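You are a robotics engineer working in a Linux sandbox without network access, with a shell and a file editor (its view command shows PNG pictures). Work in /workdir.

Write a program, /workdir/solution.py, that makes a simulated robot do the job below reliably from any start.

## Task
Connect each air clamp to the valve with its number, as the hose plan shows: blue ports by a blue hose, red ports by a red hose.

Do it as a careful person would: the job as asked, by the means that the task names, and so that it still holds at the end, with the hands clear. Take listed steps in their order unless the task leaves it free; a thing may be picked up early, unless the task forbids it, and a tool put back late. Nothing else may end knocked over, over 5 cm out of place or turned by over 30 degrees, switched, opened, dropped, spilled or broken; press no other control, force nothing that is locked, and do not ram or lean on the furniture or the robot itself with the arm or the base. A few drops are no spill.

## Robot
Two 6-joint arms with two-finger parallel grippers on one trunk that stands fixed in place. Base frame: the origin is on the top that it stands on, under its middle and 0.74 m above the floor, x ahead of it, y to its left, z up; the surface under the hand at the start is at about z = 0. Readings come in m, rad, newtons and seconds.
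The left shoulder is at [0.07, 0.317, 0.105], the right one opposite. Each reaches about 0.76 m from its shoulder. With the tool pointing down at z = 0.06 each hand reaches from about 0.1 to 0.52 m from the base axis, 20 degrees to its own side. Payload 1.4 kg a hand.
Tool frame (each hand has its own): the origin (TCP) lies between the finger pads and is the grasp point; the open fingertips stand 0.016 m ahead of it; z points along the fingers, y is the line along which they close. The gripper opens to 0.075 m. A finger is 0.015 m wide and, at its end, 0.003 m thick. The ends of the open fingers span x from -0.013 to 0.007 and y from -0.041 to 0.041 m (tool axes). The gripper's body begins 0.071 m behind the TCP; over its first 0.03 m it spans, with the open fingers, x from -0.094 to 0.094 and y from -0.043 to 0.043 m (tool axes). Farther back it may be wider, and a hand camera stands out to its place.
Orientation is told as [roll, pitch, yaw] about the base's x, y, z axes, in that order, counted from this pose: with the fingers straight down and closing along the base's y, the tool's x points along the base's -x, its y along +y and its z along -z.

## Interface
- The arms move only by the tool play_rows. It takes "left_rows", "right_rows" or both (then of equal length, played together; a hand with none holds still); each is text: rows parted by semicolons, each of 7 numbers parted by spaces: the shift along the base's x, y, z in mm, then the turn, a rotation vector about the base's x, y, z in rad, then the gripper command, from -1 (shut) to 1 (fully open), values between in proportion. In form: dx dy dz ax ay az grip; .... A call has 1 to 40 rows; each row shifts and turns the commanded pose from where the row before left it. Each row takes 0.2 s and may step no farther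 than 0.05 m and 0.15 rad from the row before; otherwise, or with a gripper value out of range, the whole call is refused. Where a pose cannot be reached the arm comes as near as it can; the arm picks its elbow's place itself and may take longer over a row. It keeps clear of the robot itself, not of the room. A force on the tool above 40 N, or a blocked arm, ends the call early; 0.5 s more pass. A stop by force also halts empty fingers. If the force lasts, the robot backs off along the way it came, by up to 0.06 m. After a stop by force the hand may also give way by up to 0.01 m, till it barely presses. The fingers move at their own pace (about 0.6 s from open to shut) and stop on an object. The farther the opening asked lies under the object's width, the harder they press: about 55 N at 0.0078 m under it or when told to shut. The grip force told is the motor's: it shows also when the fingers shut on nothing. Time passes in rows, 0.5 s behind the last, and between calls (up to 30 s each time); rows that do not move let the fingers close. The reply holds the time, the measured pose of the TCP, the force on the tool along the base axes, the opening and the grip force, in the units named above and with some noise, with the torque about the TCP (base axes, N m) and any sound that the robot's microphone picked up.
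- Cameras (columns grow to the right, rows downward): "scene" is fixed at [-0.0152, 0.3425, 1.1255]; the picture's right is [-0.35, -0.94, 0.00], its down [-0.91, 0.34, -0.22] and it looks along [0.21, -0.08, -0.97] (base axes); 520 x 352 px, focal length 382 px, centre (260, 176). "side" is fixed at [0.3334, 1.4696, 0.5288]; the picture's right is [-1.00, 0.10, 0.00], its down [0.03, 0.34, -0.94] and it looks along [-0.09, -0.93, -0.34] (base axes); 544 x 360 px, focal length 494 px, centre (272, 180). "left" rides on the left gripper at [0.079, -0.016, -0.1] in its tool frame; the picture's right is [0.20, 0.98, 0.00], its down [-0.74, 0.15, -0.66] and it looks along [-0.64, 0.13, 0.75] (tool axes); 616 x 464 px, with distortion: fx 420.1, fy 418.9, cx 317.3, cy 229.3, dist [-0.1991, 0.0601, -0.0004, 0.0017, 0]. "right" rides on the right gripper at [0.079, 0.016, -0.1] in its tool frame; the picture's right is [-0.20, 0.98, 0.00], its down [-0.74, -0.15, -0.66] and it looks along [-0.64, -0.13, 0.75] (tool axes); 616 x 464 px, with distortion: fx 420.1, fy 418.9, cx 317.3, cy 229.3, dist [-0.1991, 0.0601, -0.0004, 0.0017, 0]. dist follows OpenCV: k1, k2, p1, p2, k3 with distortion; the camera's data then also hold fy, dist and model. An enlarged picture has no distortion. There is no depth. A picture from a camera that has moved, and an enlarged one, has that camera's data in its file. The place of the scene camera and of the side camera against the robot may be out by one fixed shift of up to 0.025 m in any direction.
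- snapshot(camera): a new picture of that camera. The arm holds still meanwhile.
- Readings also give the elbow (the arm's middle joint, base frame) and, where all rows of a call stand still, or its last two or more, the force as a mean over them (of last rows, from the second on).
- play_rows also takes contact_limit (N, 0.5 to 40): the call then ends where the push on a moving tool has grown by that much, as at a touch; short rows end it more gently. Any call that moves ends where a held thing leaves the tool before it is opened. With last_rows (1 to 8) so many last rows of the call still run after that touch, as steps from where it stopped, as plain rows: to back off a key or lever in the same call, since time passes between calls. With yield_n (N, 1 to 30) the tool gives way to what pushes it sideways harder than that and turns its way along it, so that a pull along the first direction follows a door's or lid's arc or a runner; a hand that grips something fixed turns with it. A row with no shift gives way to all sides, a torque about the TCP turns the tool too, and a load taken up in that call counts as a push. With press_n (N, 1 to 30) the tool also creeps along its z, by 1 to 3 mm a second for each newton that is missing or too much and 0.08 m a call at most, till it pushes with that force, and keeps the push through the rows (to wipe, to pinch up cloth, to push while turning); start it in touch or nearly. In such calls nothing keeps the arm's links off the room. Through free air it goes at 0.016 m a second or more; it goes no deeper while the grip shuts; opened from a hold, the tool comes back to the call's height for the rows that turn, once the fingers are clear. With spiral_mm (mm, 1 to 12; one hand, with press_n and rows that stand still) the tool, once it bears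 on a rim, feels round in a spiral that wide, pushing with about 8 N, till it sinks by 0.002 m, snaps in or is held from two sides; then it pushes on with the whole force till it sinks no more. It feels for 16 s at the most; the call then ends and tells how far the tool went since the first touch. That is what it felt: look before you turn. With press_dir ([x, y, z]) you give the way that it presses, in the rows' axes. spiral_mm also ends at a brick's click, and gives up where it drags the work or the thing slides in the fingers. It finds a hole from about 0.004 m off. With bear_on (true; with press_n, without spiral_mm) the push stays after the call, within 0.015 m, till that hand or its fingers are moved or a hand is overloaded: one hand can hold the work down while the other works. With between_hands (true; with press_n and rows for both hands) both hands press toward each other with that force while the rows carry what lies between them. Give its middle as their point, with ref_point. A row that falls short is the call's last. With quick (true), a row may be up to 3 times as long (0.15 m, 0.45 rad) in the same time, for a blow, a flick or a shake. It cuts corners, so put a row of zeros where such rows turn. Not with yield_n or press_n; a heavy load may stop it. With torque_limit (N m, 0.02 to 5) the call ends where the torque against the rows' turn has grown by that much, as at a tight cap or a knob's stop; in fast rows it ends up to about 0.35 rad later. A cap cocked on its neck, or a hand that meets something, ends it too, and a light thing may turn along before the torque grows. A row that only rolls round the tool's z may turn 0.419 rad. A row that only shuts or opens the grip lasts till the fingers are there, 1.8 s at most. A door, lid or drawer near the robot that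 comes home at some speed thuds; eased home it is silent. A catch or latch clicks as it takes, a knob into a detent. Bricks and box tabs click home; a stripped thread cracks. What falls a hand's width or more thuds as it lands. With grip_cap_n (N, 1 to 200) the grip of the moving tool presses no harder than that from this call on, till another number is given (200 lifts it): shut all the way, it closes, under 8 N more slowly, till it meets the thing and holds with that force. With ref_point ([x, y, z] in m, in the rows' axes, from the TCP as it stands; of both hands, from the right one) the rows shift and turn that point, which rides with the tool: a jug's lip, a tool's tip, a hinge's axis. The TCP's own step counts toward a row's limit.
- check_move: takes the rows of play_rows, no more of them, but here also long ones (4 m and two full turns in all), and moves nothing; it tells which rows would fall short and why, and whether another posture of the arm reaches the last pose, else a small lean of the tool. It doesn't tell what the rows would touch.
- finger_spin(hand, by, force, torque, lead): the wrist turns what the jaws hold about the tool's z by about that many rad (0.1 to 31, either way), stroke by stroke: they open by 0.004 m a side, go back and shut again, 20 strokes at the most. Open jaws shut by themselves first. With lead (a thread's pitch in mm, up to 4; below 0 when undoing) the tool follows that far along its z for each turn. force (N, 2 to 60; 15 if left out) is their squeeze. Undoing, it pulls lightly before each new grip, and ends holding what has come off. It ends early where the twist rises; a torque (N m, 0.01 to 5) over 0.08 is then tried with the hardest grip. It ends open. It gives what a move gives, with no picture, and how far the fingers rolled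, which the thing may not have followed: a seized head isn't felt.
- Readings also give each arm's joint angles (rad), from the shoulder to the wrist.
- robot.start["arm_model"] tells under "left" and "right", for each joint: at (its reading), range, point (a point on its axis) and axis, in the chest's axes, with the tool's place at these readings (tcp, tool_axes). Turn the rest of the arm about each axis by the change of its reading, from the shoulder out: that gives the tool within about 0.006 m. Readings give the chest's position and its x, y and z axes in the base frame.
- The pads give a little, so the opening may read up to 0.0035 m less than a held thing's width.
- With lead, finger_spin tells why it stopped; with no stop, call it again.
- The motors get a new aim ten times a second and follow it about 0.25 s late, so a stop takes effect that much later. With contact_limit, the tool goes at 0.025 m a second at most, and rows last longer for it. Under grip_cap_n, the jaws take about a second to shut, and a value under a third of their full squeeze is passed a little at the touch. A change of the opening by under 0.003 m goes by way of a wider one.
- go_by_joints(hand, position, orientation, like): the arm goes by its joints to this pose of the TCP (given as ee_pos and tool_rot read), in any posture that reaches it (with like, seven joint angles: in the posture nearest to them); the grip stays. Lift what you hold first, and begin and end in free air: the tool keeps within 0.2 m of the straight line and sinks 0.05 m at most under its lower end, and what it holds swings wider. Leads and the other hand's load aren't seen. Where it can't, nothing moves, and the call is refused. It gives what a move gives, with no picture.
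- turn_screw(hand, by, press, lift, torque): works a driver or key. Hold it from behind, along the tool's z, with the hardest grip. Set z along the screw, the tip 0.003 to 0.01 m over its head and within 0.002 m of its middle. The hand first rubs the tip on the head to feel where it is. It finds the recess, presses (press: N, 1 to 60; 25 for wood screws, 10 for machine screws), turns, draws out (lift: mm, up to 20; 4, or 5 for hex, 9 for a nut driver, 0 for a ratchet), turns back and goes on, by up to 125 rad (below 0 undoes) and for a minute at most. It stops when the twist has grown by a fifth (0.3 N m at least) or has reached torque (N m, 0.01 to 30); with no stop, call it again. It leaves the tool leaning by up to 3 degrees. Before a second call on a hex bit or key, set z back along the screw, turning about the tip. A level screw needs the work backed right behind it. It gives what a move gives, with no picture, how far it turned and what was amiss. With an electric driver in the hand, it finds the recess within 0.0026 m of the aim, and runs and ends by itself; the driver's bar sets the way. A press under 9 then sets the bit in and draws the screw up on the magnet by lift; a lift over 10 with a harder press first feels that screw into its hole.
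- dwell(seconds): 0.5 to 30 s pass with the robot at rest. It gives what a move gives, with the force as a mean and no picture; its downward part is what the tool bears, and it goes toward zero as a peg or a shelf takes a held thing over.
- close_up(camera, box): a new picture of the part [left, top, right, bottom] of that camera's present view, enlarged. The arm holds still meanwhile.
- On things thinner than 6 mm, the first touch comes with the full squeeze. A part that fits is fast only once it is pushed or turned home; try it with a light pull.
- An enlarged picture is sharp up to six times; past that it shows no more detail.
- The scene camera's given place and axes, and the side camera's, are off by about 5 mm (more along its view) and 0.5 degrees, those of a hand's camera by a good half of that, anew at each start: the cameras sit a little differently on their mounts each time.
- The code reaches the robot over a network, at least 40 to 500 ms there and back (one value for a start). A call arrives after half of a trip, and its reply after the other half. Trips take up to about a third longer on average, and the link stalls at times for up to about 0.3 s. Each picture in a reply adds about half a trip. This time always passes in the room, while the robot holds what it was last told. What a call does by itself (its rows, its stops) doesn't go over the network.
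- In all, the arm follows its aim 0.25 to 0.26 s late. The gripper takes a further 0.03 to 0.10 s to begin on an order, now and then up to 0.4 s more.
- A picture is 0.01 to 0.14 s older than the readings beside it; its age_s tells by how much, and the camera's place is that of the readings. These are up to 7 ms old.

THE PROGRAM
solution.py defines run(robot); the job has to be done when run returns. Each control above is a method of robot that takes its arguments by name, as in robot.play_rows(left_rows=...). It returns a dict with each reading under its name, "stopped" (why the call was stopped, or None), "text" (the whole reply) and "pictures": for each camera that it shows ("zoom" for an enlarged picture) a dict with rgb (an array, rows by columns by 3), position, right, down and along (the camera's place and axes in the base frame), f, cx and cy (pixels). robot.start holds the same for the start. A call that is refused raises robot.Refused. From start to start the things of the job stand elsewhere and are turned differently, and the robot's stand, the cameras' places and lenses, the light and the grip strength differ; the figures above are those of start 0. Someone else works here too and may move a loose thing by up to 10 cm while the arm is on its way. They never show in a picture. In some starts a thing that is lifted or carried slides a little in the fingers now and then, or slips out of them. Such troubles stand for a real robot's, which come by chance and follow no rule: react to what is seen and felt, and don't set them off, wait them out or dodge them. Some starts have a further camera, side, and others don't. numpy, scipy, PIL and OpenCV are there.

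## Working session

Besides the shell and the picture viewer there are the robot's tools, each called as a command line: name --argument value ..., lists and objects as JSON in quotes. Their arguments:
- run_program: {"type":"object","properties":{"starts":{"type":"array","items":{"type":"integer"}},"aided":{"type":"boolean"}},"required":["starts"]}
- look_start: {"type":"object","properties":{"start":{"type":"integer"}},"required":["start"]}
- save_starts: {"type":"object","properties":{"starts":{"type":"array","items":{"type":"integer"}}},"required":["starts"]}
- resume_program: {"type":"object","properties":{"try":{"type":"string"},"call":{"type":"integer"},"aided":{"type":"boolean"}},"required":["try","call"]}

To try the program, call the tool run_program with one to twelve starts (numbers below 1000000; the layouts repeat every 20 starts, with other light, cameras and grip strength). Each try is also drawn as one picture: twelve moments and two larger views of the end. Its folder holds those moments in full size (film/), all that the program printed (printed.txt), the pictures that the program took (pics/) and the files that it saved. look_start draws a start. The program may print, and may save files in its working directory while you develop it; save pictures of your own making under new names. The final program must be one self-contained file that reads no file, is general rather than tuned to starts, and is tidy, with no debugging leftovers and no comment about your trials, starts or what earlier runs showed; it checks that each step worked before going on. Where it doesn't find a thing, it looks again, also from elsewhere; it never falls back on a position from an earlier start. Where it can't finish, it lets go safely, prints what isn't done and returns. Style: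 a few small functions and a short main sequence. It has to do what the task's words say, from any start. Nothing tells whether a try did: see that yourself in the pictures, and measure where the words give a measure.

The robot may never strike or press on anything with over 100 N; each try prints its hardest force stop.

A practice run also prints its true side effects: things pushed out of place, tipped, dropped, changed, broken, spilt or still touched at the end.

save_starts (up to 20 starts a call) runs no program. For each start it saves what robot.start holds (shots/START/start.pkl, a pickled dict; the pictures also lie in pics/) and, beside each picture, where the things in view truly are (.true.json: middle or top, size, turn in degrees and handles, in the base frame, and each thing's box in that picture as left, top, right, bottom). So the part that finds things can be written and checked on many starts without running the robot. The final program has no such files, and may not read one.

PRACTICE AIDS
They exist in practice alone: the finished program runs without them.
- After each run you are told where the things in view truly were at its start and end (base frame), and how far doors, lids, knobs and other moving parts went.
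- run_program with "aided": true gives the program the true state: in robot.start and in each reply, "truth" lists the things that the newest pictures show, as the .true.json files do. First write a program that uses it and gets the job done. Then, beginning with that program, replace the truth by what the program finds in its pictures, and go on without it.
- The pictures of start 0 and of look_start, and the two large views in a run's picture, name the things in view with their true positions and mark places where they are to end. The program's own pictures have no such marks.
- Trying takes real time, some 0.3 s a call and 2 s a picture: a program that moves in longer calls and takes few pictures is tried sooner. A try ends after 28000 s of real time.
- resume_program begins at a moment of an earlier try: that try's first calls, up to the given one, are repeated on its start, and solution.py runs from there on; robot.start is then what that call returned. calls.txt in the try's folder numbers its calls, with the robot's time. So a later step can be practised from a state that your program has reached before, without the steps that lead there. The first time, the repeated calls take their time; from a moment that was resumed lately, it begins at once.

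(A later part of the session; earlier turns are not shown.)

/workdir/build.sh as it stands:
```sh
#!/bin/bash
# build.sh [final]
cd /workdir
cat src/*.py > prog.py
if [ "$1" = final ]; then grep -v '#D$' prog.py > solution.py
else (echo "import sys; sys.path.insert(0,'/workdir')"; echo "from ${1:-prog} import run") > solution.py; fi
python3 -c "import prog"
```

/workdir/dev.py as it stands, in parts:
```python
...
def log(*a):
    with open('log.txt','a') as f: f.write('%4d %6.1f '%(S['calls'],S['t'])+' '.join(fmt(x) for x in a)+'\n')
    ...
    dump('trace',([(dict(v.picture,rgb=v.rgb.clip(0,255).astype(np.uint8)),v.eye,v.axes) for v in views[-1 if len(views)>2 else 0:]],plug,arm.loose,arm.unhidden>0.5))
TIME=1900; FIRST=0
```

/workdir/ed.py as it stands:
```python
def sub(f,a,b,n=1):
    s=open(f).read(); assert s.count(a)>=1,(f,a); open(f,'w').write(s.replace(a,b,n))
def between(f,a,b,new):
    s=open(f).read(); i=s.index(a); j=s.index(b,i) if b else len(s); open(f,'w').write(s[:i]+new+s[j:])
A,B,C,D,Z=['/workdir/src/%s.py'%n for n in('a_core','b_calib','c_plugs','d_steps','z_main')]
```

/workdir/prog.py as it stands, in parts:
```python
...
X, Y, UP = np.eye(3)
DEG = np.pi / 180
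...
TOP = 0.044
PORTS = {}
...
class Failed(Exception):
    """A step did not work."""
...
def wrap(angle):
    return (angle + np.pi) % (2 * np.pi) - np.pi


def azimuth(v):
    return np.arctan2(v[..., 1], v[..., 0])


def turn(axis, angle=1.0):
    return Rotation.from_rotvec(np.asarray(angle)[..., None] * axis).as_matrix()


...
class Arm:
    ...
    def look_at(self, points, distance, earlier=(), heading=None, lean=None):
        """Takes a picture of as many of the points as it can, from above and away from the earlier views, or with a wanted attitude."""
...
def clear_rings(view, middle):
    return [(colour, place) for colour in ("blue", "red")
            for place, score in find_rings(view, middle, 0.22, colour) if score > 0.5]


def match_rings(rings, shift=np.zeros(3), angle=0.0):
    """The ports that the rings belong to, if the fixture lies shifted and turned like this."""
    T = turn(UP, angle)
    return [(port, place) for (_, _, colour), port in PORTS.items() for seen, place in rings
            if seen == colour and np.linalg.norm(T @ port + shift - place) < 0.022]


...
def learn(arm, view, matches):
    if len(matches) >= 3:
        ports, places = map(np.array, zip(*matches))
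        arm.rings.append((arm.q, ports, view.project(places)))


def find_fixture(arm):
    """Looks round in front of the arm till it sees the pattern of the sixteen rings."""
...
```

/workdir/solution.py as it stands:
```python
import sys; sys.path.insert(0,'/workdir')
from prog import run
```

View /tmp/m.png

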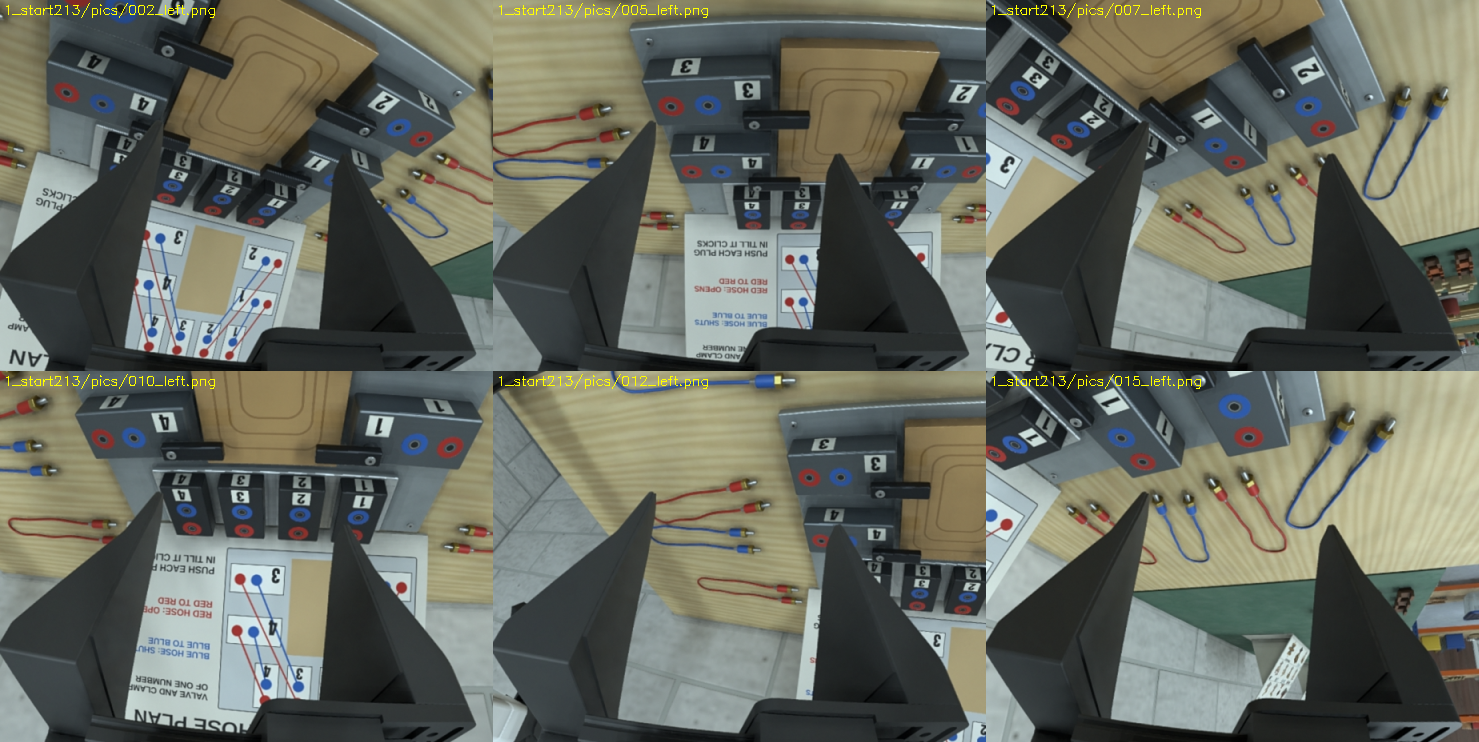

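```bash
cd /workdir && cp -r src src_old7 && cat > /tmp/e.py <<'EOF'
from ed import *
between(B,'def find_fixture(arm):','def find_fingertips','''def find_fixture(arm):
    """Looks round in front of the arm till it sees the pattern of the sixteen rings."""
    views = []
    for reach, bearing in ((0.3, -10), (0.3, -10), (0.32, -35), (0.32, 15), (0.42, -10), (0.35, -60), (0.35, 40)):
        arm.errors[12:15] = arm.chain.point[0] * [1, 1, 0] + turn(UP, bearing * DEG) @ [reach, 0, 0]
        views.append(arm.look_at(np.array(list(PORTS.values())), 0.4, views))
        rings, guesses = clear_rings(views[-1], TOP * UP), []
        for blue, red in ((a, b) for first, a in rings for second, b in rings if (first, second) == ("blue", "red")):
            for kind, n, colour in PORTS:
                if colour == "blue" and abs(np.linalg.norm(red - blue) - 0.033) < 0.006:
                    angle = wrap(azimuth(red - blue) - azimuth(PORTS[kind, n, "red"] - PORTS[kind, n, "blue"]))
                    shift = blue - turn(UP, angle) @ PORTS[kind, n, "blue"]
                    guesses.append((match_rings(rings, shift, angle), [*shift, angle]))
        matches, place = max(guesses, key=lambda guess: len(guess[0]), default=([], None))
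        dev.log("search", len(rings), len(matches), sorted({len(g[0]) for g in guesses}), place and np.array(place))  #D
        if len(matches) >= 9:
            arm.errors[12:] += place
            learn(arm, views[-1], matches)
            return views[-1]
    raise Failed("the fixture was not found")


''')
EOF
python3 /tmp/e.py; sed -i 's/^TIME=1900; FIRST=0/TIME=0; FIRST=0/' dev.py; ./build.sh
```

```text
(no output)
```

run_program --starts '[213,200,201,202,203,204,205,206,207,208,209,210]'

```text
start 213: the program ran to its end; ended at 34 s after 16 calls; force stops 0; side effects: none; picture: runs/042_start213/film.png
truly, at the start (base frame, m): blue clamp hose middle [0.229, 0.565, 0.003]; blue hose plug middle [0.157, 0.476, 0.007], turned 151.0 degrees; blue hose plug middle [0.192, 0.457, 0.007], turned 151.0 degrees; red clamp hose middle [0.319, 0.631, 0.003]; red hose plug middle [0.3, 0.518, 0.007], turned -179.0 degrees; red hose plug middle [0.34, 0.518, 0.007], turned -179.0 degrees; blue clamp hose middle [0.44, 0.64, 0.003]; blue hose plug middle [0.387, 0.538, 0.007], turned 163.0 degrees; blue hose plug middle [0.425, 0.526, 0.007], turned 163.0 degrees; red clamp hose middle [0.553, 0.629, 0.003]; red hose plug middle [0.52, 0.519, 0.007], turned 174.0 degrees; red hose plug middle [0.56, 0.514, 0.007], turned 174.0 degrees; blue clamp hose middle [0.138, -0.047, 0.003]; blue hose plug middle [0.131, 0.067, 0.007], turned -7.0 degrees; blue hose plug middle [0.171, 0.062, 0.007], turned -7.0 degrees; red clamp hose middle [0.346, -0.12, 0.003]
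truly, at the end (base frame, m): blue clamp hose middle [0.229, 0.565, 0.003]; red clamp hose middle [0.319, 0.631, 0.003]; red hose plug middle [0.3, 0.518, 0.007], turned -179.0 degrees; red hose plug middle [0.34, 0.518, 0.007], turned -179.0 degrees; blue clamp hose middle [0.44, 0.64, 0.003]; blue hose plug middle [0.387, 0.538, 0.007], turned 163.0 degrees; blue hose plug middle [0.425, 0.526, 0.007], turned 163.0 degrees; red clamp hose middle [0.553, 0.629, 0.003]; red hose plug middle [0.52, 0.519, 0.007], turned 174.0 degrees; red hose plug middle [0.56, 0.514, 0.007], turned 174.0 degrees; blue clamp hose middle [0.138, -0.047, 0.003]; blue hose plug middle [0.131, 0.067, 0.007], turned -7.0 degrees; blue hose plug middle [0.171, 0.062, 0.007], turned -7.0 degrees; red clamp hose middle [0.346, -0.12, 0.003]; red hose plug middle [0.303, -0.014, 0.007], turned 12.0 degrees; red hose plug middle [0.342, -0.005, 0.007], turned 12.0 degrees
Not connected: clamp 1 red, valve 1 red, clamp 1 blue, valve 1 blue, clamp 2 red, valve 2 red, clamp 2 blue, valve 2 blue, clamp 4 red, valve 4 red, clamp 4 blue, valve 4 blue, clamp 3 red, valve 3 red, clamp 3 blue, valve 3 blue

start 200: the program ran to its end; ended at 38 s after 16 calls; force stops 0; side effects: none; picture: runs/042_start200/film.png
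truly, at the start (base frame, m): blue clamp hose middle [0.164, 0.512, 0.003]; blue hose plug middle [0.128, 0.403, 0.007], turned 172.0 degrees; blue hose plug middle [0.168, 0.398, 0.007], turned 172.0 degrees; red clamp hose middle [0.336, 0.607, 0.003]; red hose plug middle [0.293, 0.501, 0.007], turned 165.0 degrees; red hose plug middle [0.333, 0.493, 0.007], turned 169.0 degrees; blue clamp hose middle [0.402, 0.596, 0.003]; blue hose plug middle [0.386, 0.484, 0.007], turned 178.0 degrees; blue hose plug middle [0.424, 0.482, 0.007], turned -177.0 degrees; red clamp hose middle [0.52, 0.646, 0.003]; red hose plug middle [0.472, 0.542, 0.007], turned 165.0 degrees; red hose plug middle [0.511, 0.532, 0.007], turned 165.0 degrees; blue clamp hose middle [0.209, -0.124, 0.003]; blue hose plug middle [0.162, -0.021, 0.007], turned 16.0 degrees; blue hose plug middle [0.2, -0.008, 0.007], turned 15.0 degrees; red clamp hose middle [0.294, -0.137, 0.003]
truly, at the end (base frame, m): blue clamp hose middle [0.164, 0.512, 0.003]; blue hose plug middle [0.128, 0.403, 0.007], turned 172.0 degrees; blue hose plug middle [0.168, 0.398, 0.007], turned 172.0 degrees; red clamp hose middle [0.336, 0.607, 0.003]; red hose plug middle [0.293, 0.501, 0.007], turned 165.0 degrees; red hose plug middle [0.333, 0.493, 0.007], turned 169.0 degrees; blue clamp hose middle [0.402, 0.596, 0.003]; blue hose plug middle [0.386, 0.484, 0.007], turned 178.0 degrees; blue hose plug middle [0.424, 0.482, 0.007], turned -177.0 degrees; red clamp hose middle [0.52, 0.646, 0.003]; red hose plug middle [0.472, 0.542, 0.007], turned 165.0 degrees; red hose plug middle [0.511, 0.532, 0.007], turned 165.0 degrees; blue clamp hose middle [0.209, -0.124, 0.003]; blue hose plug middle [0.162,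 -0.021, 0.007], turned 16.0 degrees; blue hose plug middle [0.2, -0.008, 0.007], turned 15.0 degrees; red clamp hose middle [0.294, -0.137, 0.003]
Not connected: clamp 1 red, valve 1 red, clamp 1 blue, valve 1 blue, clamp 2 red, valve 2 red, clamp 2 blue, valve 2 blue, clamp 4 red, valve 4 red, clamp 4 blue, valve 4 blue, clamp 3 red, valve 3 red, clamp 3 blue, valve 3 blue

start 201: the program ran to its end; ended at 36 s after 16 calls; force stops 0; side effects: none; picture: runs/042_start201/film.png
truly, at the start (base frame, m): blue clamp hose middle [0.193, 0.622, 0.003]; blue hose plug middle [0.148, 0.516, 0.007], turned 167.0 degrees; blue hose plug middle [0.187, 0.507, 0.007], turned 167.0 degrees; red clamp hose middle [0.38, 0.618, 0.004]; red hose plug middle [0.303, 0.532, 0.007], turned 153.0 degrees; red hose plug middle [0.34, 0.51, 0.007], turned 147.0 degrees; blue clamp hose middle [0.392, 0.64, 0.005]; blue hose plug middle [0.393, 0.524, 0.007], turned -171.0 degrees; blue hose plug middle [0.432, 0.534, 0.007], turned -168.0 degrees; red clamp hose middle [0.51, 0.636, 0.003]; red hose plug middle [0.487, 0.524, 0.007], turned 178.0 degrees; red hose plug middle [0.527, 0.523, 0.007], turned 178.0 degrees; blue clamp hose middle [0.182, 0.022, 0.003]; blue hose plug middle [0.097, 0.099, 0.007], turned 38.0 degrees; blue hose plug middle [0.129, 0.123, 0.007], turned 38.0 degrees; red clamp hose middle [0.336, -0.107, 0.003]
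truly, at the end (base frame, m): blue clamp hose middle [0.193, 0.622, 0.003]; blue hose plug middle [0.148, 0.516, 0.007], turned 167.0 degrees; blue hose plug middle [0.187, 0.507, 0.007], turned 167.0 degrees; red clamp hose middle [0.38, 0.618, 0.004]; red hose plug middle [0.303, 0.532, 0.007], turned 153.0 degrees; red hose plug middle [0.34, 0.51, 0.007], turned 147.0 degrees; blue clamp hose middle [0.392, 0.64, 0.005]; blue hose plug middle [0.393, 0.524, 0.007], turned -171.0 degrees; blue hose plug middle [0.432, 0.534, 0.007], turned -168.0 degrees; red clamp hose middle [0.51, 0.636, 0.003]; red hose plug middle [0.487, 0.524, 0.007], turned 178.0 degrees; red hose plug middle [0.527, 0.523, 0.007], turned 178.0 degrees; blue clamp hose middle [0.182, 0.022, 0.003]; blue hose plug middle [0.097, 0.099, 0.007], turned 38.0 degrees; blue hose plug middle [0.129, 0.123, 0.007], turned 38.0 degrees; red clamp hose middle [0.336, -0.107, 0.003]
Not connected: clamp 1 red, valve 1 red, clamp 1 blue, valve 1 blue, clamp 2 red, valve 2 red, clamp 2 blue, valve 2 blue, clamp 4 red, valve 4 red, clamp 4 blue, valve 4 blue, clamp 3 red, valve 3 red, clamp 3 blue, valve 3 blue

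start 202: the program ran to its end; ended at 35 s after 16 calls; force stops 0; side effects: none; picture: runs/042_start202/film.png
truly, at the start (base frame, m): blue clamp hose middle [0.127, 0.608, 0.003]; blue hose plug middle [0.191, 0.513, 0.007], turned -156.0 degrees; red clamp hose middle [0.264, 0.616, 0.003]; red hose plug middle [0.3, 0.507, 0.007], turned -151.0 degrees; red hose plug middle [0.336, 0.527, 0.007], turned -151.0 degrees; blue clamp hose middle [0.41, 0.63, 0.003]; blue hose plug middle [0.389, 0.517, 0.007], turned 179.0 degrees; blue hose plug middle [0.429, 0.517, 0.007], turned 179.0 degrees; red clamp hose middle [0.497, 0.646, 0.003]; red hose plug middle [0.499, 0.531, 0.007], turned -169.0 degrees; red hose plug middle [0.538, 0.539, 0.007], turned -169.0 degrees; blue clamp hose middle [0.084, -0.015, 0.003]; blue hose plug middle [0.129, 0.09, 0.007], turned -34.0 degrees; blue hose plug middle [0.163, 0.068, 0.007], turned -34.0 degrees; red clamp hose middle [0.245, -0.1, 0.003]; red hose plug middle [0.248, 0.015, 0.007], turned -12.0 degrees
truly, at the end (base frame, m): blue clamp hose middle [0.127, 0.608, 0.003]; blue hose plug middle [0.154, 0.497, 0.007], turned -156.0 degrees; blue hose plug middle [0.191, 0.513, 0.007], turned -156.0 degrees; red clamp hose middle [0.264, 0.616, 0.003]; red hose plug middle [0.3, 0.507, 0.007], turned -151.0 degrees; red hose plug middle [0.336, 0.527, 0.007], turned -151.0 degrees; blue clamp hose middle [0.41, 0.63, 0.003]; blue hose plug middle [0.389, 0.517, 0.007], turned 179.0 degrees; blue hose plug middle [0.429, 0.517, 0.007], turned 179.0 degrees; red clamp hose middle [0.497, 0.646, 0.003]; red hose plug middle [0.499, 0.531, 0.007], turned -169.0 degrees; red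 hose plug middle [0.538, 0.539, 0.007], turned -169.0 degrees; blue clamp hose middle [0.084, -0.015, 0.003]; blue hose plug middle [0.129, 0.09, 0.007], turned -34.0 degrees; blue hose plug middle [0.163, 0.068, 0.007], turned -34.0 degrees; red clamp hose middle [0.245, -0.1, 0.003]
Not connected: clamp 1 red, valve 1 red, clamp 1 blue, valve 1 blue, clamp 2 red, valve 2 red, clamp 2 blue, valve 2 blue, clamp 4 red, valve 4 red, clamp 4 blue, valve 4 blue, clamp 3 red, valve 3 red, clamp 3 blue, valve 3 blue

start 203: the program ran to its end; ended at 33 s after 16 calls; force stops 0; side effects: none; picture: runs/042_start203/film.png
truly, at the start (base frame, m): blue clamp hose middle [0.116, 0.59, 0.003]; blue hose plug middle [0.161, 0.484, 0.007], turned -147.0 degrees; blue hose plug middle [0.195, 0.506, 0.007], turned -147.0 degrees; red clamp hose middle [0.298, 0.653, 0.003]; red hose plug middle [0.272, 0.541, 0.007], turned 177.0 degrees; red hose plug middle [0.312, 0.539, 0.007], turned 177.0 degrees; blue clamp hose middle [0.385, 0.615, 0.003]; blue hose plug middle [0.433, 0.511, 0.007], turned -165.0 degrees; red clamp hose middle [0.55, 0.615, 0.003]; red hose plug middle [0.531, 0.502, 0.007], turned -179.0 degrees; red hose plug middle [0.571, 0.502, 0.007], turned -179.0 degrees; blue clamp hose middle [0.199, -0.129, 0.003]; blue hose plug middle [0.165, -0.02, 0.007], turned 7.0 degrees; blue hose plug middle [0.205, -0.015, 0.007], turned 7.0 degrees; red clamp hose middle [0.307, -0.141, 0.003]; red hose plug middle [0.296, -0.026, 0.007], turned -5.0 degrees
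truly, at the end (base frame, m): blue clamp hose middle [0.116, 0.59, 0.003]; blue hose plug middle [0.161, 0.484, 0.007], turned -147.0 degrees; blue hose plug middle [0.195, 0.506, 0.007], turned -147.0 degrees; red clamp hose middle [0.298, 0.653, 0.003]; red hose plug middle [0.312, 0.539, 0.007], turned 177.0 degrees; blue clamp hose middle [0.385, 0.615, 0.003]; blue hose plug middle [0.394, 0.5, 0.007], turned -165.0 degrees; blue hose plug middle [0.433, 0.511, 0.007], turned -165.0 degrees; red clamp hose middle [0.55, 0.615, 0.003]; red hose plug middle [0.531, 0.502, 0.007], turned -179.0 degrees; red hose plug middle [0.571, 0.502, 0.007], turned -179.0 degrees; blue clamp hose middle [0.199, -0.129, 0.003]; blue hose plug middle [0.165, -0.02, 0.007], turned 7.0 degrees; blue hose plug middle [0.205, -0.015, 0.007], turned 7.0 degrees; red clamp hose middle [0.307, -0.141, 0.003]; red hose plug middle [0.296, -0.026, 0.007], turned -5.0 degrees
Not connected: clamp 1 red, valve 1 red, clamp 1 blue, valve 1 blue, clamp 2 red, valve 2 red, clamp 2 blue, valve 2 blue, clamp 4 red, valve 4 red, clamp 4 blue, valve 4 blue, clamp 3 red, valve 3 red, clamp 3 blue, valve 3 blue

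start 204: the program ran to its end; ended at 41 s after 16 calls; force stops 0; side effects: none; picture: runs/042_start204/film.png
truly, at the start (base frame, m): blue clamp hose middle [0.078, 0.551, 0.003]; blue hose plug middle [0.099, 0.438, 0.007], turned -159.0 degrees; blue hose plug middle [0.136, 0.452, 0.007], turned -159.0 degrees; red clamp hose middle [0.261, 0.61, 0.003]; red hose plug middle [0.296, 0.501, 0.007], turned -152.0 degrees; red hose plug middle [0.331, 0.519, 0.007], turned -152.0 degrees; blue clamp hose middle [0.393, 0.613, 0.003]; blue hose plug middle [0.391, 0.499, 0.007], turned -171.0 degrees; blue hose plug middle [0.43, 0.505, 0.007], turned -171.0 degrees; red clamp hose middle [0.506, 0.64, 0.003]; red hose plug middle [0.5, 0.526, 0.007], turned -173.0 degrees; red hose plug middle [0.54, 0.531, 0.007], turned -173.0 degrees; blue clamp hose middle [0.118, -0.096, 0.003]; blue hose plug middle [0.133, 0.018, 0.007], turned -17.0 degrees; blue hose plug middle [0.171, 0.006, 0.007], turned -17.0 degrees; red clamp hose middle [0.266, -0.14, 0.003]
truly, at the end (base frame, m): blue clamp hose middle [0.078, 0.551, 0.003]; blue hose plug middle [0.099, 0.438, 0.007], turned -159.0 degrees; blue hose plug middle [0.136, 0.452, 0.007], turned -159.0 degrees; red clamp hose middle [0.261, 0.61, 0.003]; red hose plug middle [0.296, 0.501, 0.007], turned -152.0 degrees; red hose plug middle [0.331, 0.519, 0.007], turned -152.0 degrees; blue clamp hose middle [0.393, 0.613, 0.003]; blue hose plug middle [0.391, 0.499, 0.007], turned -171.0 degrees; blue hose plug middle [0.43, 0.505, 0.007], turned -171.0 degrees; red clamp hose middle [0.506, 0.64, 0.003]; red hose plug middle [0.5, 0.526, 0.007], turned -173.0 degrees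; red hose plug middle [0.54, 0.531, 0.007], turned -173.0 degrees; blue clamp hose middle [0.118, -0.096, 0.003]; blue hose plug middle [0.133, 0.018, 0.007], turned -17.0 degrees; blue hose plug middle [0.171, 0.006, 0.007], turned -17.0 degrees; red clamp hose middle [0.266, -0.14, 0.003]
Not connected: clamp 1 red, valve 1 red, clamp 1 blue, valve 1 blue, clamp 2 red, valve 2 red, clamp 2 blue, valve 2 blue, clamp 4 red, valve 4 red, clamp 4 blue, valve 4 blue, clamp 3 red, valve 3 red, clamp 3 blue, valve 3 blue

start 205: the program ran to its end; ended at 34 s after 16 calls; force stops 0; side effects: none; picture: runs/042_start205/film.png
truly, at the start (base frame, m): blue clamp hose middle [0.11, 0.578, 0.003]; blue hose plug middle [0.115, 0.464, 0.007], turned -168.0 degrees; blue hose plug middle [0.154, 0.472, 0.007], turned -168.0 degrees; red clamp hose middle [0.332, 0.653, 0.003]; red hose plug middle [0.301, 0.543, 0.007], turned 172.0 degrees; red hose plug middle [0.332, 0.539, 0.007], turned 172.0 degrees; blue clamp hose middle [0.396, 0.613, 0.003]; blue hose plug middle [0.394, 0.499, 0.007], turned -175.0 degrees; blue hose plug middle [0.434, 0.505, 0.007], turned -167.0 degrees; red clamp hose middle [0.573, 0.618, 0.003]; red hose plug middle [0.518, 0.517, 0.007], turned 161.0 degrees; red hose plug middle [0.556, 0.504, 0.007], turned 161.0 degrees; blue clamp hose middle [0.168, -0.036, 0.003]; blue hose plug middle [0.11, 0.063, 0.007], turned 20.0 degrees; blue hose plug middle [0.148, 0.076, 0.007], turned 20.0 degrees; red clamp hose middle [0.261, -0.103, 0.003]
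truly, at the end (base frame, m): blue clamp hose middle [0.11, 0.578, 0.003]; blue hose plug middle [0.115, 0.464, 0.007], turned -168.0 degrees; blue hose plug middle [0.154, 0.472, 0.007], turned -168.0 degrees; red clamp hose middle [0.332, 0.653, 0.003]; red hose plug middle [0.301, 0.543, 0.007], turned 172.0 degrees; red hose plug middle [0.332, 0.539, 0.007], turned 172.0 degrees; blue clamp hose middle [0.396, 0.613, 0.003]; blue hose plug middle [0.394, 0.499, 0.007], turned -175.0 degrees; blue hose plug middle [0.434, 0.505, 0.007], turned -167.0 degrees; red clamp hose middle [0.573, 0.618, 0.003]; red hose plug middle [0.518, 0.517, 0.007], turned 161.0 degrees; red hose plug middle [0.556, 0.504, 0.007], turned 161.0 degrees; blue clamp hose middle [0.168, -0.036, 0.003]; blue hose plug middle [0.11, 0.063, 0.007], turned 20.0 degrees; blue hose plug middle [0.148, 0.076, 0.007], turned 20.0 degrees; red clamp hose middle [0.261, -0.103, 0.003]
Not connected: clamp 1 red, valve 1 red, clamp 1 blue, valve 1 blue, clamp 2 red, valve 2 red, clamp 2 blue, valve 2 blue, clamp 4 red, valve 4 red, clamp 4 blue, valve 4 blue, clamp 3 red, valve 3 red, clamp 3 blue, valve 3 blue

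start 206: the program ran to its end; ended at 37 s after 16 calls; force stops 0; side effects: none; picture: runs/042_start206/film.png
truly, at the start (base frame, m): blue clamp hose middle [0.288, 0.632, 0.005]; blue hose plug middle [0.214, 0.543, 0.007], turned 152.0 degrees; blue hose plug middle [0.248, 0.526, 0.007], turned 150.0 degrees; red clamp hose middle [0.316, 0.621, 0.005]; red hose plug middle [0.313, 0.509, 0.007], turned -175.0 degrees; red hose plug middle [0.336, 0.508, 0.007], turned -176.0 degrees; blue clamp hose middle [0.389, 0.624, 0.003]; blue hose plug middle [0.377, 0.51, 0.007], turned -176.0 degrees; blue hose plug middle [0.417, 0.513, 0.007], turned -176.0 degrees; red clamp hose middle [0.577, 0.616, 0.003]; red hose plug middle [0.523, 0.516, 0.007], turned 162.0 degrees; red hose plug middle [0.561, 0.503, 0.007], turned 162.0 degrees; blue clamp hose middle [0.194, -0.108, 0.003]; blue hose plug middle [0.211, 0.005, 0.007], turned -19.0 degrees; blue hose plug middle [0.249, -0.007, 0.007], turned -19.0 degrees; red clamp hose middle [0.36, -0.131, 0.004]
truly, at the end (base frame, m): blue clamp hose middle [0.288, 0.632, 0.005]; blue hose plug middle [0.214, 0.543, 0.007], turned 152.0 degrees; blue hose plug middle [0.248, 0.526, 0.007], turned 150.0 degrees; red clamp hose middle [0.316, 0.621, 0.005]; red hose plug middle [0.313, 0.509, 0.007], turned -175.0 degrees; red hose plug middle [0.336, 0.508, 0.007], turned -176.0 degrees; blue clamp hose middle [0.389, 0.624, 0.003]; blue hose plug middle [0.377, 0.51, 0.007], turned -176.0 degrees; blue hose plug middle [0.417, 0.513, 0.007], turned -176.0 degrees; red clamp hose middle [0.577, 0.616, 0.003]; red hose plug middle [0.523, 0.516, 0.007], turned 162.0 degrees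; red hose plug middle [0.561, 0.503, 0.007], turned 162.0 degrees; blue clamp hose middle [0.194, -0.108, 0.003]; blue hose plug middle [0.211, 0.005, 0.007], turned -19.0 degrees; blue hose plug middle [0.249, -0.007, 0.007], turned -19.0 degrees; red clamp hose middle [0.36, -0.131, 0.004]
Not connected: clamp 1 red, valve 1 red, clamp 1 blue, valve 1 blue, clamp 2 red, valve 2 red, clamp 2 blue, valve 2 blue, clamp 4 red, valve 4 red, clamp 4 blue, valve 4 blue, clamp 3 red, valve 3 red, clamp 3 blue, valve 3 blue

start 207: the program ran to its end; ended at 34 s after 16 calls; force stops 0; side effects: none; picture: runs/042_start207/film.png
truly, at the start (base frame, m): blue clamp hose middle [0.13, 0.597, 0.003]; blue hose plug middle [0.119, 0.483, 0.007], turned -176.0 degrees; blue hose plug middle [0.159, 0.486, 0.007], turned -176.0 degrees; red clamp hose middle [0.315, 0.661, 0.003]; red hose plug middle [0.307, 0.547, 0.007], turned -174.0 degrees; red hose plug middle [0.347, 0.551, 0.007], turned -174.0 degrees; blue clamp hose middle [0.41, 0.633, 0.003]; blue hose plug middle [0.387, 0.521, 0.007], turned 179.0 degrees; blue hose plug middle [0.427, 0.52, 0.007], turned 179.0 degrees; red clamp hose middle [0.471, 0.655, 0.003]; red hose plug middle [0.481, 0.541, 0.007], turned -165.0 degrees; red hose plug middle [0.519, 0.551, 0.007], turned -165.0 degrees; blue clamp hose middle [0.161, -0.022, 0.003]; blue hose plug middle [0.124, 0.087, 0.007], turned 8.0 degrees; blue hose plug middle [0.164, 0.093, 0.007], turned 8.0 degrees; red clamp hose middle [0.308, -0.099, 0.003]
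truly, at the end (base frame, m): blue clamp hose middle [0.13, 0.597, 0.003]; blue hose plug middle [0.119, 0.483, 0.007], turned -176.0 degrees; blue hose plug middle [0.159, 0.486, 0.007], turned -176.0 degrees; red clamp hose middle [0.315, 0.661, 0.003]; red hose plug middle [0.307, 0.547, 0.007], turned -174.0 degrees; red hose plug middle [0.347, 0.551, 0.007], turned -174.0 degrees; blue clamp hose middle [0.41, 0.633, 0.003]; blue hose plug middle [0.387, 0.521, 0.007], turned 179.0 degrees; blue hose plug middle [0.427, 0.52, 0.007], turned 179.0 degrees; red clamp hose middle [0.471, 0.655, 0.003]; red hose plug middle [0.481, 0.541, 0.007], turned -165.0 degrees; red hose plug middle [0.519, 0.551, 0.007], turned -165.0 degrees; blue clamp hose middle [0.161, -0.022, 0.003]; blue hose plug middle [0.124, 0.087, 0.007], turned 8.0 degrees; blue hose plug middle [0.164, 0.093, 0.007], turned 8.0 degrees; red clamp hose middle [0.308, -0.099, 0.003]
Not connected: clamp 1 red, valve 1 red, clamp 1 blue, valve 1 blue, clamp 2 red, valve 2 red, clamp 2 blue, valve 2 blue, clamp 4 red, valve 4 red, clamp 4 blue, valve 4 blue, clamp 3 red, valve 3 red, clamp 3 blue, valve 3 blue

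start 208: the program ran to its end; ended at 34 s after 16 calls; force stops 0; side effects: none; picture: runs/042_start208/film.png
truly, at the start (base frame, m): blue clamp hose middle [0.273, 0.594, 0.003]; blue hose plug middle [0.195, 0.509, 0.007], turned 149.0 degrees; blue hose plug middle [0.229, 0.488, 0.007], turned 147.0 degrees; red clamp hose middle [0.304, 0.635, 0.005]; red hose plug middle [0.3, 0.516, 0.007], turned -174.0 degrees; red hose plug middle [0.352, 0.534, 0.007], turned -170.0 degrees; blue clamp hose middle [0.418, 0.603, 0.003]; blue hose plug middle [0.398, 0.49, 0.007], turned 180.0 degrees; blue hose plug middle [0.438, 0.49, 0.007], turned 180.0 degrees; red clamp hose middle [0.566, 0.632, 0.003]; red hose plug middle [0.533, 0.522, 0.007], turned 174.0 degrees; red hose plug middle [0.573, 0.517, 0.007], turned 174.0 degrees; blue clamp hose middle [0.202, -0.119, 0.003]; blue hose plug middle [0.177, -0.007, 0.007], turned 3.0 degrees; blue hose plug middle [0.217, -0.006, 0.007], turned 3.0 degrees; red clamp hose middle [0.32, -0.1, 0.003]
truly, at the end (base frame, m): blue clamp hose middle [0.273, 0.594, 0.003]; blue hose plug middle [0.195, 0.509, 0.007], turned 149.0 degrees; blue hose plug middle [0.229, 0.488, 0.007], turned 147.0 degrees; red clamp hose middle [0.304, 0.635, 0.005]; red hose plug middle [0.3, 0.516, 0.007], turned -174.0 degrees; red hose plug middle [0.352, 0.534, 0.007], turned -170.0 degrees; blue clamp hose middle [0.418, 0.603, 0.003]; blue hose plug middle [0.398, 0.49, 0.007], turned 180.0 degrees; blue hose plug middle [0.438, 0.49, 0.007], turned 180.0 degrees; red clamp hose middle [0.566, 0.632, 0.003]; red hose plug middle [0.533, 0.522, 0.007], turned 174.0 degrees; red hose plug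 middle [0.573, 0.517, 0.007], turned 174.0 degrees; blue clamp hose middle [0.202, -0.119, 0.003]; blue hose plug middle [0.177, -0.007, 0.007], turned 3.0 degrees; blue hose plug middle [0.217, -0.006, 0.007], turned 3.0 degrees; red clamp hose middle [0.32, -0.1, 0.003]
Not connected: clamp 1 red, valve 1 red, clamp 1 blue, valve 1 blue, clamp 2 red, valve 2 red, clamp 2 blue, valve 2 blue, clamp 4 red, valve 4 red, clamp 4 blue, valve 4 blue, clamp 3 red, valve 3 red, clamp 3 blue, valve 3 blue

start 209: the program ran to its end; ended at 35 s after 16 calls; force stops 0; side effects: none; picture: runs/042_start209/film.png
truly, at the start (base frame, m): blue clamp hose middle [0.191, 0.509, 0.003]; blue hose plug middle [0.108, 0.43, 0.007], turned 144.0 degrees; blue hose plug middle [0.14, 0.406, 0.007], turned 144.0 degrees; red clamp hose middle [0.265, 0.63, 0.003]; red hose plug middle [0.28, 0.516, 0.007], turned -162.0 degrees; red hose plug middle [0.319, 0.528, 0.007], turned -162.0 degrees; blue clamp hose middle [0.372, 0.656, 0.011]; blue hose plug middle [0.359, 0.542, 0.007], turned 2.0 degrees; blue hose plug middle [0.399, 0.547, 0.007], turned 8.0 degrees; red clamp hose middle [0.434, 0.618, 0.003]; red hose plug middle [0.453, 0.506, 0.007], turned -163.0 degrees; red hose plug middle [0.491, 0.518, 0.007], turned -160.0 degrees; blue clamp hose middle [0.179, -0.13, 0.003]; blue hose plug middle [0.198, -0.017, 0.007], turned -19.0 degrees; blue hose plug middle [0.235, -0.03, 0.007], turned -19.0 degrees; red clamp hose middle [0.354, -0.111, 0.003]
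truly, at the end (base frame, m): blue clamp hose middle [0.191, 0.509, 0.003]; blue hose plug middle [0.108, 0.43, 0.007], turned 144.0 degrees; blue hose plug middle [0.14, 0.406, 0.007], turned 144.0 degrees; red clamp hose middle [0.265, 0.63, 0.003]; red hose plug middle [0.28, 0.516, 0.007], turned -162.0 degrees; red hose plug middle [0.319, 0.528, 0.007], turned -162.0 degrees; blue clamp hose middle [0.372, 0.656, 0.011]; blue hose plug middle [0.359, 0.542, 0.007], turned 2.0 degrees; blue hose plug middle [0.399, 0.547, 0.007], turned 8.0 degrees; red clamp hose middle [0.434, 0.618, 0.003]; red hose plug middle [0.453, 0.506, 0.007], turned -163.0 degrees; red hose plug middle [0.491, 0.518, 0.007], turned -160.0 degrees; blue clamp hose middle [0.179, -0.13, 0.003]; blue hose plug middle [0.198, -0.017, 0.007], turned -19.0 degrees; blue hose plug middle [0.235, -0.03, 0.007], turned -19.0 degrees; red clamp hose middle [0.354, -0.111, 0.003]
Not connected: clamp 1 red, valve 1 red, clamp 1 blue, valve 1 blue, clamp 2 red, valve 2 red, clamp 2 blue, valve 2 blue, clamp 4 red, valve 4 red, clamp 4 blue, valve 4 blue, clamp 3 red, valve 3 red, clamp 3 blue, valve 3 blue

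start 210: the program ran to its end; ended at 35 s after 16 calls; force stops 0; side effects: none; picture: runs/042_start210/film.png
truly, at the start (base frame, m): blue clamp hose middle [0.147, 0.605, 0.003]; blue hose plug middle [0.142, 0.49, 0.007], turned -173.0 degrees; blue hose plug middle [0.182, 0.495, 0.007], turned -173.0 degrees; red clamp hose middle [0.286, 0.599, 0.003]; red hose plug middle [0.262, 0.487, 0.007], turned 178.0 degrees; red hose plug middle [0.302, 0.486, 0.007], turned 178.0 degrees; blue clamp hose middle [0.358, 0.643, 0.003]; blue hose plug middle [0.38, 0.53, 0.007], turned -159.0 degrees; blue hose plug middle [0.417, 0.544, 0.007], turned -159.0 degrees; red clamp hose middle [0.546, 0.615, 0.003]; red hose plug middle [0.545, 0.501, 0.007], turned -170.0 degrees; red hose plug middle [0.584, 0.507, 0.007], turned -170.0 degrees; blue clamp hose middle [0.175, -0.141, 0.003]; blue hose plug middle [0.177, -0.027, 0.007], turned -11.0 degrees; blue hose plug middle [0.216, -0.034, 0.007], turned -11.0 degrees; red clamp hose middle [0.338, -0.105, 0.003]
truly, at the end (base frame, m): blue clamp hose middle [0.147, 0.605, 0.003]; blue hose plug middle [0.142, 0.49, 0.007], turned -173.0 degrees; blue hose plug middle [0.182, 0.495, 0.007], turned -173.0 degrees; red clamp hose middle [0.286, 0.599, 0.003]; red hose plug middle [0.262, 0.487, 0.007], turned 178.0 degrees; red hose plug middle [0.302, 0.486, 0.007], turned 178.0 degrees; blue clamp hose middle [0.358, 0.643, 0.003]; blue hose plug middle [0.38, 0.53, 0.007], turned -159.0 degrees; blue hose plug middle [0.417, 0.544, 0.007], turned -159.0 degrees; red clamp hose middle [0.546, 0.615, 0.003]; red hose plug middle [0.545, 0.501, 0.007], turned -170.0 degrees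; red hose plug middle [0.584, 0.507, 0.007], turned -170.0 degrees; blue clamp hose middle [0.175, -0.141, 0.003]; blue hose plug middle [0.177, -0.027, 0.007], turned -11.0 degrees; blue hose plug middle [0.216, -0.034, 0.007], turned -11.0 degrees; red clamp hose middle [0.338, -0.105, 0.003]
Not connected: clamp 1 red, valve 1 red, clamp 1 blue, valve 1 blue, clamp 2 red, valve 2 red, clamp 2 blue, valve 2 blue, clamp 4 red, valve 4 red, clamp 4 blue, valve 4 blue, clamp 3 red, valve 3 red, clamp 3 blue, valve 3 blue
```

```bash
cd /workdir && for r in runs/042*; do grep -h search $r/log.txt | cut -c1-120; grep ' errors ' $r/log.txt | tail -1 | sed 's/.*rms/rms/'; done
```

```text
   2    5.5 search 14 14 [2, 3, 4, 5, 6, 7, 14] [-0.    0.    0.    0.02]
rms 0.89 [14, 6, 9, 9, 9, 8]
   2    5.4 search 14 14 [2, 3, 4, 5, 6, 7, 14] [-0.    0.01  0.    0.04]
rms 0.81 [14, 6, 9, 9, 9, 8]
   2    5.4 search 12 12 [2, 4, 6, 12] [ 0.01 -0.01  0.   -0.03]
rms 0.99 [12, 6, 9, 9, 8, 7]
   2    5.5 search 13 13 [2, 3, 4, 5, 6, 13] [ 0.   -0.01  0.   -0.01]
rms 0.99 [13, 6, 8, 9, 9, 7]
   2    5.5 search 13 13 [2, 3, 4, 6, 7, 13] [-0.01  0.01  0.   -0.03]
rms 1.01 [13, 6, 9, 9, 9, 8]
   2    5.4 search 13 13 [2, 3, 4, 5, 6, 7, 13] [ 0.    0.01  0.   -0.01]
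rms 0.94 [13, 6, 9, 9, 9, 7]
   2    5.5 search 13 13 [2, 3, 4, 5, 6, 13] [-0.   -0.    0.    0.03]
rms 0.68 [13, 6, 9, 9, 8, 7]
   2    5.3 search 12 12 [2, 4, 6, 12] [-0.    0.    0.   -0.05]
rms 0.66 [12, 6, 8, 8, 8, 7]
   2    5.5 search 14 14 [2, 3, 4, 5, 6, 7, 14] [-0.02  0.    0.   -0.05]
rms 0.72 [14, 5, 9, 9, 9, 8]
   2    5.5 search 14 14 [2, 3, 4, 5, 6, 7, 14] [-0.01 -0.    0.   -0.04]
rms 1.09 [14, 6, 9, 9, 8, 7]
   2    5.4 search 13 13 [2, 3, 4, 5, 6, 13] [-0.   -0.    0.    0.03]
rms 0.90 [13, 6, 9, 9, 9, 7]
   2    5.7 search 12 12 [2, 3, 4, 6, 10, 11, 12] [ 0.01 -0.02  0.   -0.04]
rms 0.74 [12, 6, 8, 8, 9, 7]
```

```bash
cd /workdir && sed -n '/===== (.valve., 2, .red.)/,/===== (.clamp., 2, .blue/p' runs/041_start212/log.txt | tail -32 | cut -c1-210
```

```text
 231  351.4    . 9 p [ 34.2 234.2  54.1] h335 b32 F [0.4, 0.6, 0.6] M [-0.02, 0.05, -0.01] w36.0 g0   
 232  351.4 lying [ 39.4 229.4   7.1] [ 1.   -0.05 -0.01] 0.89 1 
 233  353.1    . 1 p [ 33.4 234.1  51.9] h335 b32 F [0.3, 0.1, 0.1] M [0.02, 0.01, -0.01] w28.0 g0   
 234  354.4    . 2 p [ 32.7 232.5  35.9] h337 b32 F [-0.4, 0.5, 0.6] M [0.0, 0.01, 0.01] w28.0 g0 {'contact_limit': 15}  
 235  355.2    . 1 p [ 31.7 232.2  32.5] h337 b33 F [1.3, 0.8, 1.3] M [0.01, 0.02, -0.02] w28.0 g0 {'contact_limit': 15}  
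 236  356.0    . 1 p [ 32.1 233.   33.9] h337 b33 F [-1.3, -1.4, -1.1] M [0.04, -0.01, -0.02] w28.0 g0 {'contact_limit': 15}  
 237  357.7    . 1 p [ 32.1 230.9  17.8] h337 b33 F [-0.2, -0.9, -0.9] M [-0.03, -0.01, -0.02] w28.0 g0 {'contact_limit': 6} stopped in row 1 (left hand): the force on the tool changed by as much as was asked; 
 237  357.7 touch [ 0.12 -1.55  0.6 ] 17.78 skew 20 lean 33 tilt 0
 238  358.7    . 1 p [ 32.6 231.   17.9] h337 b33 F [-1.0, -1.2, -0.1] M [-0.02, -0.05, 0.04] w14.2 g57 {'grip_cap_n': 200}  
 239  359.9    . 3 p [ 32.6 230.7  56.1] h337 b33 F [-0.2, -0.6, -1.5] M [0.01, -0.06, 0.04] w14.2 g57   
 240  359.9 held [ 0.9  0.4 13.4] phi 58 was 58 support 0.83 
 241  368.2    . 35 p [102.9  25.6 121.8] h190 b-53 F [1.6, 0.6, 0.7] M [-0.02, 0.01, 0.0] w14.1 g57   
 242  369.8    . 5 p [135.9  31.1  95.6] h190 b-52 F [-0.3, -0.3, 0.8] M [0.01, 0.02, 0.07] w14.1 g57   
 243  370.6    . 1 p [137.7  30.2  96.5] h190 b-53 F [-1.7, 0.3, -0.4] M [-0.03, -0.01, 0.0] w14.1 g57   
 244  370.6 held [ 0.7  0.6 13.8] phi 58 was 58 support 0.91 
 244  370.6 ring ('valve', 2, 'red') h-170 b-53 [0.23 0.12 0.66] 0.67
 245  372.1    . 1 p [136.1  30.1  91.1] h190 b-52 F [-0.6, -0.4, 0.5] M [0.05, 0.04, 0.0] w14.1 g56   
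 246  372.9    . 1 p [136.   30.6  89.2] h190 b-52 F [0.7, -0.1, 0.9] M [0.0, 0.0, 0.0] w14.1 g57   
 246  372.9 before [-0.5   0.59  5.71] tilt 5 soft 15
 247  374.0    . 3 p [135.6  30.4  81.6] h190 b-53 F [-0.2, -0.5, 0.5] M [0.02, 0.05, 0.01] w14.1 g57   
 247  374.0 near [-0.08  0.45 -1.86]
 248  376.5    . 9 p [135.2  30.8  76.9] h190 b-52 F [2.8, -0.7, 5.3] M [0.01, -0.04, 0.03] w14.1 g57   
 248  376.5 caught [ 0.21  0.91 -6.57]
 249  377.9    . 4 p [134.2  29.9  71.5] h190 b-52 F [-4.1, 0.8, 12.1] M [-0.01, -0.1, 0.0] w14.1 g57   
 249  377.9 press 9 [  1.3   0.2 -12. ]
 250  380.6    . 11 p [128.7  29.6  57.4] h190 b-51 F [-3.7, 0.7, 22.0] M [-0.06, -0.18, 0.0] w14.1 g57   heard: snap
 250  380.6 press 16 0 0 [  6.8   0.8 -26.1] {'snap'}
 251  382.0    . 4 p [135.3  30.8  69.7] h190 b-53 F [-4.0, 0.2, 3.2] M [-0.03, -0.11, -0.01] w14.1 g57   
 252  383.9    . 1 p [135.4  31.3  70.2] h190 b-53 F [-0.4, -1.0, 0.0] M [0.01, -0.02, 0.0] w26.0 g0 {'grip_cap_n': 200}  
 253  385.0    . 3 p [ 99.5  22.6 100.8] h190 b-54 F [2.0, 0.2, 0.3] M [-0.01, 0.01, 0.01] w26.0 g0   
 254  385.0 standing ('valve', 2, 'red') [-1.4   0.69  2.69] 0.49
 254  385.0 ===== ('clamp', 2, 'blue')
```

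```bash
cd /workdir && sed -n '/===== (.clamp., 4, .blue.)/,/===== (.valve., 4, .blue/p' runs/041_start226/log.txt | tail -22 | cut -c1-210; grep -h -E ' (standing|gap) ' runs/041_start2{11,26,22,16,12}/log.txt | awk '{print}' | python3 -c "
import sys,re
for l in sys.stdin:
    z=float(re.findall(r'\[([^\]]*)\]',l)[0].split()[2]); s=float(l.split()[-1])
    if abs(z)>0.9 and s>0.2: print(l.rstrip())
"
```

```text
 660 1183.6    . 1 p [   8.8 -128.9   87.8] h175 b-58 F [0.0, -0.4, -0.6] M [0.0, -0.01, 0.02] w13.9 g58   
 660 1183.6 before [-1.02 -0.93  6.23] tilt 15 soft 15
 661 1185.1    . 3 p [   8.7 -127.2   81.1] h175 b-58 F [-0.5, -0.8, 1.3] M [0.01, 0.03, -0.02] w13.9 g58   
 661 1185.1 near [-0.8   0.82 -0.41]
 662 1187.4    . 7 p [   7.7 -127.9   78.5] h175 b-58 F [2.9, -1.9, 1.1] M [-0.06, -0.07, -0.07] w13.9 g58   
 662 1187.4 caught [ 0.2   0.02 -3.06]
 663 1189.1    . 4 p [   6.4 -128.3   74.8] h175 b-58 F [2.7, -1.3, 7.4] M [0.01, -0.13, 0.01] w13.9 g58   
 663 1189.1 press 9 [ 1.44 -0.5  -6.74]
 664 1190.2    . 1 p [   6.8 -128.2   74.5] h175 b-57 F [1.3, -1.7, 7.8] M [0.01, -0.07, -0.01] w14.5 g17 {'grip_cap_n': 15}  
 665 1192.9    . 9 p [  -4.1 -127.4   70.1] h174 b-57 F [3.8, -1.8, 8.8] M [-0.04, -0.21, 0.01] w14.5 g18   
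 665 1192.9 pivot [ 2.2  -0.   -5.84]
 666 1194.0    . 1 p [  -4.2 -127.4   70.1] h175 b-57 F [5.8, -2.0, 7.9] M [-0.04, -0.25, -0.03] w14.2 g58 {'grip_cap_n': 200}  
 667 1195.9    . 5 p [  -3.  -126.5   69.7] h175 b-58 F [-1.3, -0.2, 11.3] M [0.01, -0.03, 0.0] w14.2 g58   
 668 1195.9 held [ 0.7  0.5 13.7] phi 58 was 58 support 0.75 
 668 1195.9 straight [  2.    0.9 -12.7]
 669 1199.6    . 8 p [  -5.9 -125.3   60.1] h175 b-57 F [4.3, -2.0, 14.7] M [-0.02, -0.22, 0.01] w14.2 g58   heard: snap
 669 1199.6 press 16 0 0 [  4.9   1.8 -22.2] {'snap'}
 670 1201.3    . 4 p [  -1.7 -127.7   69.2] h175 b-58 F [10.2, -2.3, -7.9] M [-0.11, -0.23, -0.04] w14.2 g58   
 671 1203.4    . 1 p [  -1.3 -127.3   68.7] h175 b-58 F [0.4, 0.4, -0.1] M [-0.02, 0.02, -0.03] w25.9 g0 {'grip_cap_n': 200}  
 672 1204.9    . 3 p [ -41.2 -123.9   97. ] h175 b-59 F [1.3, -0.7, 0.5] M [0.02, 0.01, -0.04] w25.9 g0   
 673 1204.9 standing ('clamp', 4, 'blue') [-0.69  0.4  -0.63] 0.51
 673 1204.9 ===== ('valve', 4, 'blue')
 244  386.3 standing ('clamp', 2, 'blue') [-0.37 -2.48  1.7 ] 0.53
 480  760.4 standing ('valve', 4, 'blue') [ 0.44 -0.17  1.49] 0.55
 489  773.7 standing ('valve', 4, 'blue') [-0.61  0.36  1.66] 0.57
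 498  786.7 standing ('valve', 4, 'blue') [-0.69  0.53  1.58] 0.53
 513  806.1 standing ('valve', 4, 'blue') [-0.78  0.42  1.42] 0.40
 526  821.2 gap ('valve', 4, 'blue') [-1.2   0.36  1.35] 0.38
 538  839.4 gap ('valve', 4, 'blue') [ 1.15 -0.43  1.97] 0.41
 563  872.3 standing ('valve', 4, 'blue') [-1.33  0.61  0.99] 0.32
 197  346.4 standing ('clamp', 1, 'blue') [-0.2  -0.29  2.3 ] 0.62
 207  362.4 standing ('clamp', 1, 'blue') [-0.99 -1.32  1.72] 0.59
 216  378.2 standing ('clamp', 1, 'blue') [-0.35 -0.29  1.38] 0.59
 230  401.0 standing ('clamp', 1, 'blue') [-0.43 -0.64  1.6 ] 0.51
 256  440.9 gap ('clamp', 1, 'blue') [-0.81  0.65  2.1 ] 0.33
1038 1953.0 gap ('clamp', 3, 'blue') [-1.11 -1.85  4.98] 0.50
1055 1977.6 standing ('clamp', 3, 'blue') [-0.21  0.2  -1.02] 0.39
  75  130.6 standing ('valve', 1, 'red') [-2.23 -2.05  0.93] 0.59
 250  397.0 standing ('clamp', 2, 'blue') [-0.73 -4.39  1.41] 0.55
 690 1087.9 gap ('clamp', 4, 'red') [2.19 0.92 1.93] 0.22
 864 1373.9 standing ('valve', 3, 'blue') [-0.69 -5.98  3.53] 0.40
 177  272.1 gap ('valve', 1, 'blue') [3.35 0.48 1.86] 0.59
 254  385.0 standing ('valve', 2, 'red') [-1.4   0.69  2.69] 0.49
 916 1358.2 gap ('valve', 3, 'blue') [ 4.05 -0.18  1.29] 0.45
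 919 1361.3 standing ('valve', 3, 'blue') [-0.23 -0.17  1.42] 0.65
```

```bash
cd /workdir && ls runs/041_start212 runs/041_start212/film; cat runs/041_start212/printed.txt | tail -5; ls runs/041_start212/dbg | grep -E '^02(4|5)'; grep -c . runs/041_start212/calls.txt; sed -n 250,256p runs/041_start212/calls.txt | cut -c1-250
```

```text
runs/041_start212:
calls.txt
ck
dbg
film
film.png
log.txt
moves.txt
pics
printed.txt
solution.py

runs/041_start212/film:
00_0s.png
01_54s.png
02_91s.png
03_151s.png
04_218s.png
05_340s.png
06_467s.png
07_682s.png
08_797s.png
09_983s.png
10_1148s.png
11_1400s.png
valve 2, blue port: the arm was stopped on its way
valve 2, blue port: the arm was stopped on its way
valve 2, blue port: the arm was stopped on its way
clamp 3, blue port: the plug does not sit well between the fingers
All eight hoses are connected.
0240_fit.jpg
0240_held.pkl
0244_fit.jpg
0244_held.pkl
0244_ring.jpg
0254_fit.jpg
0254_ring.jpg
0259_fit.jpg
0259_lying.pkl
946
250 380.6 s play_rows
251 382.0 s play_rows
252 383.9 s play_rows
253 385.0 s play_rows
254 385.1 s close_up
255 386.8 s play_rows
256 392.9 s play_rows
```

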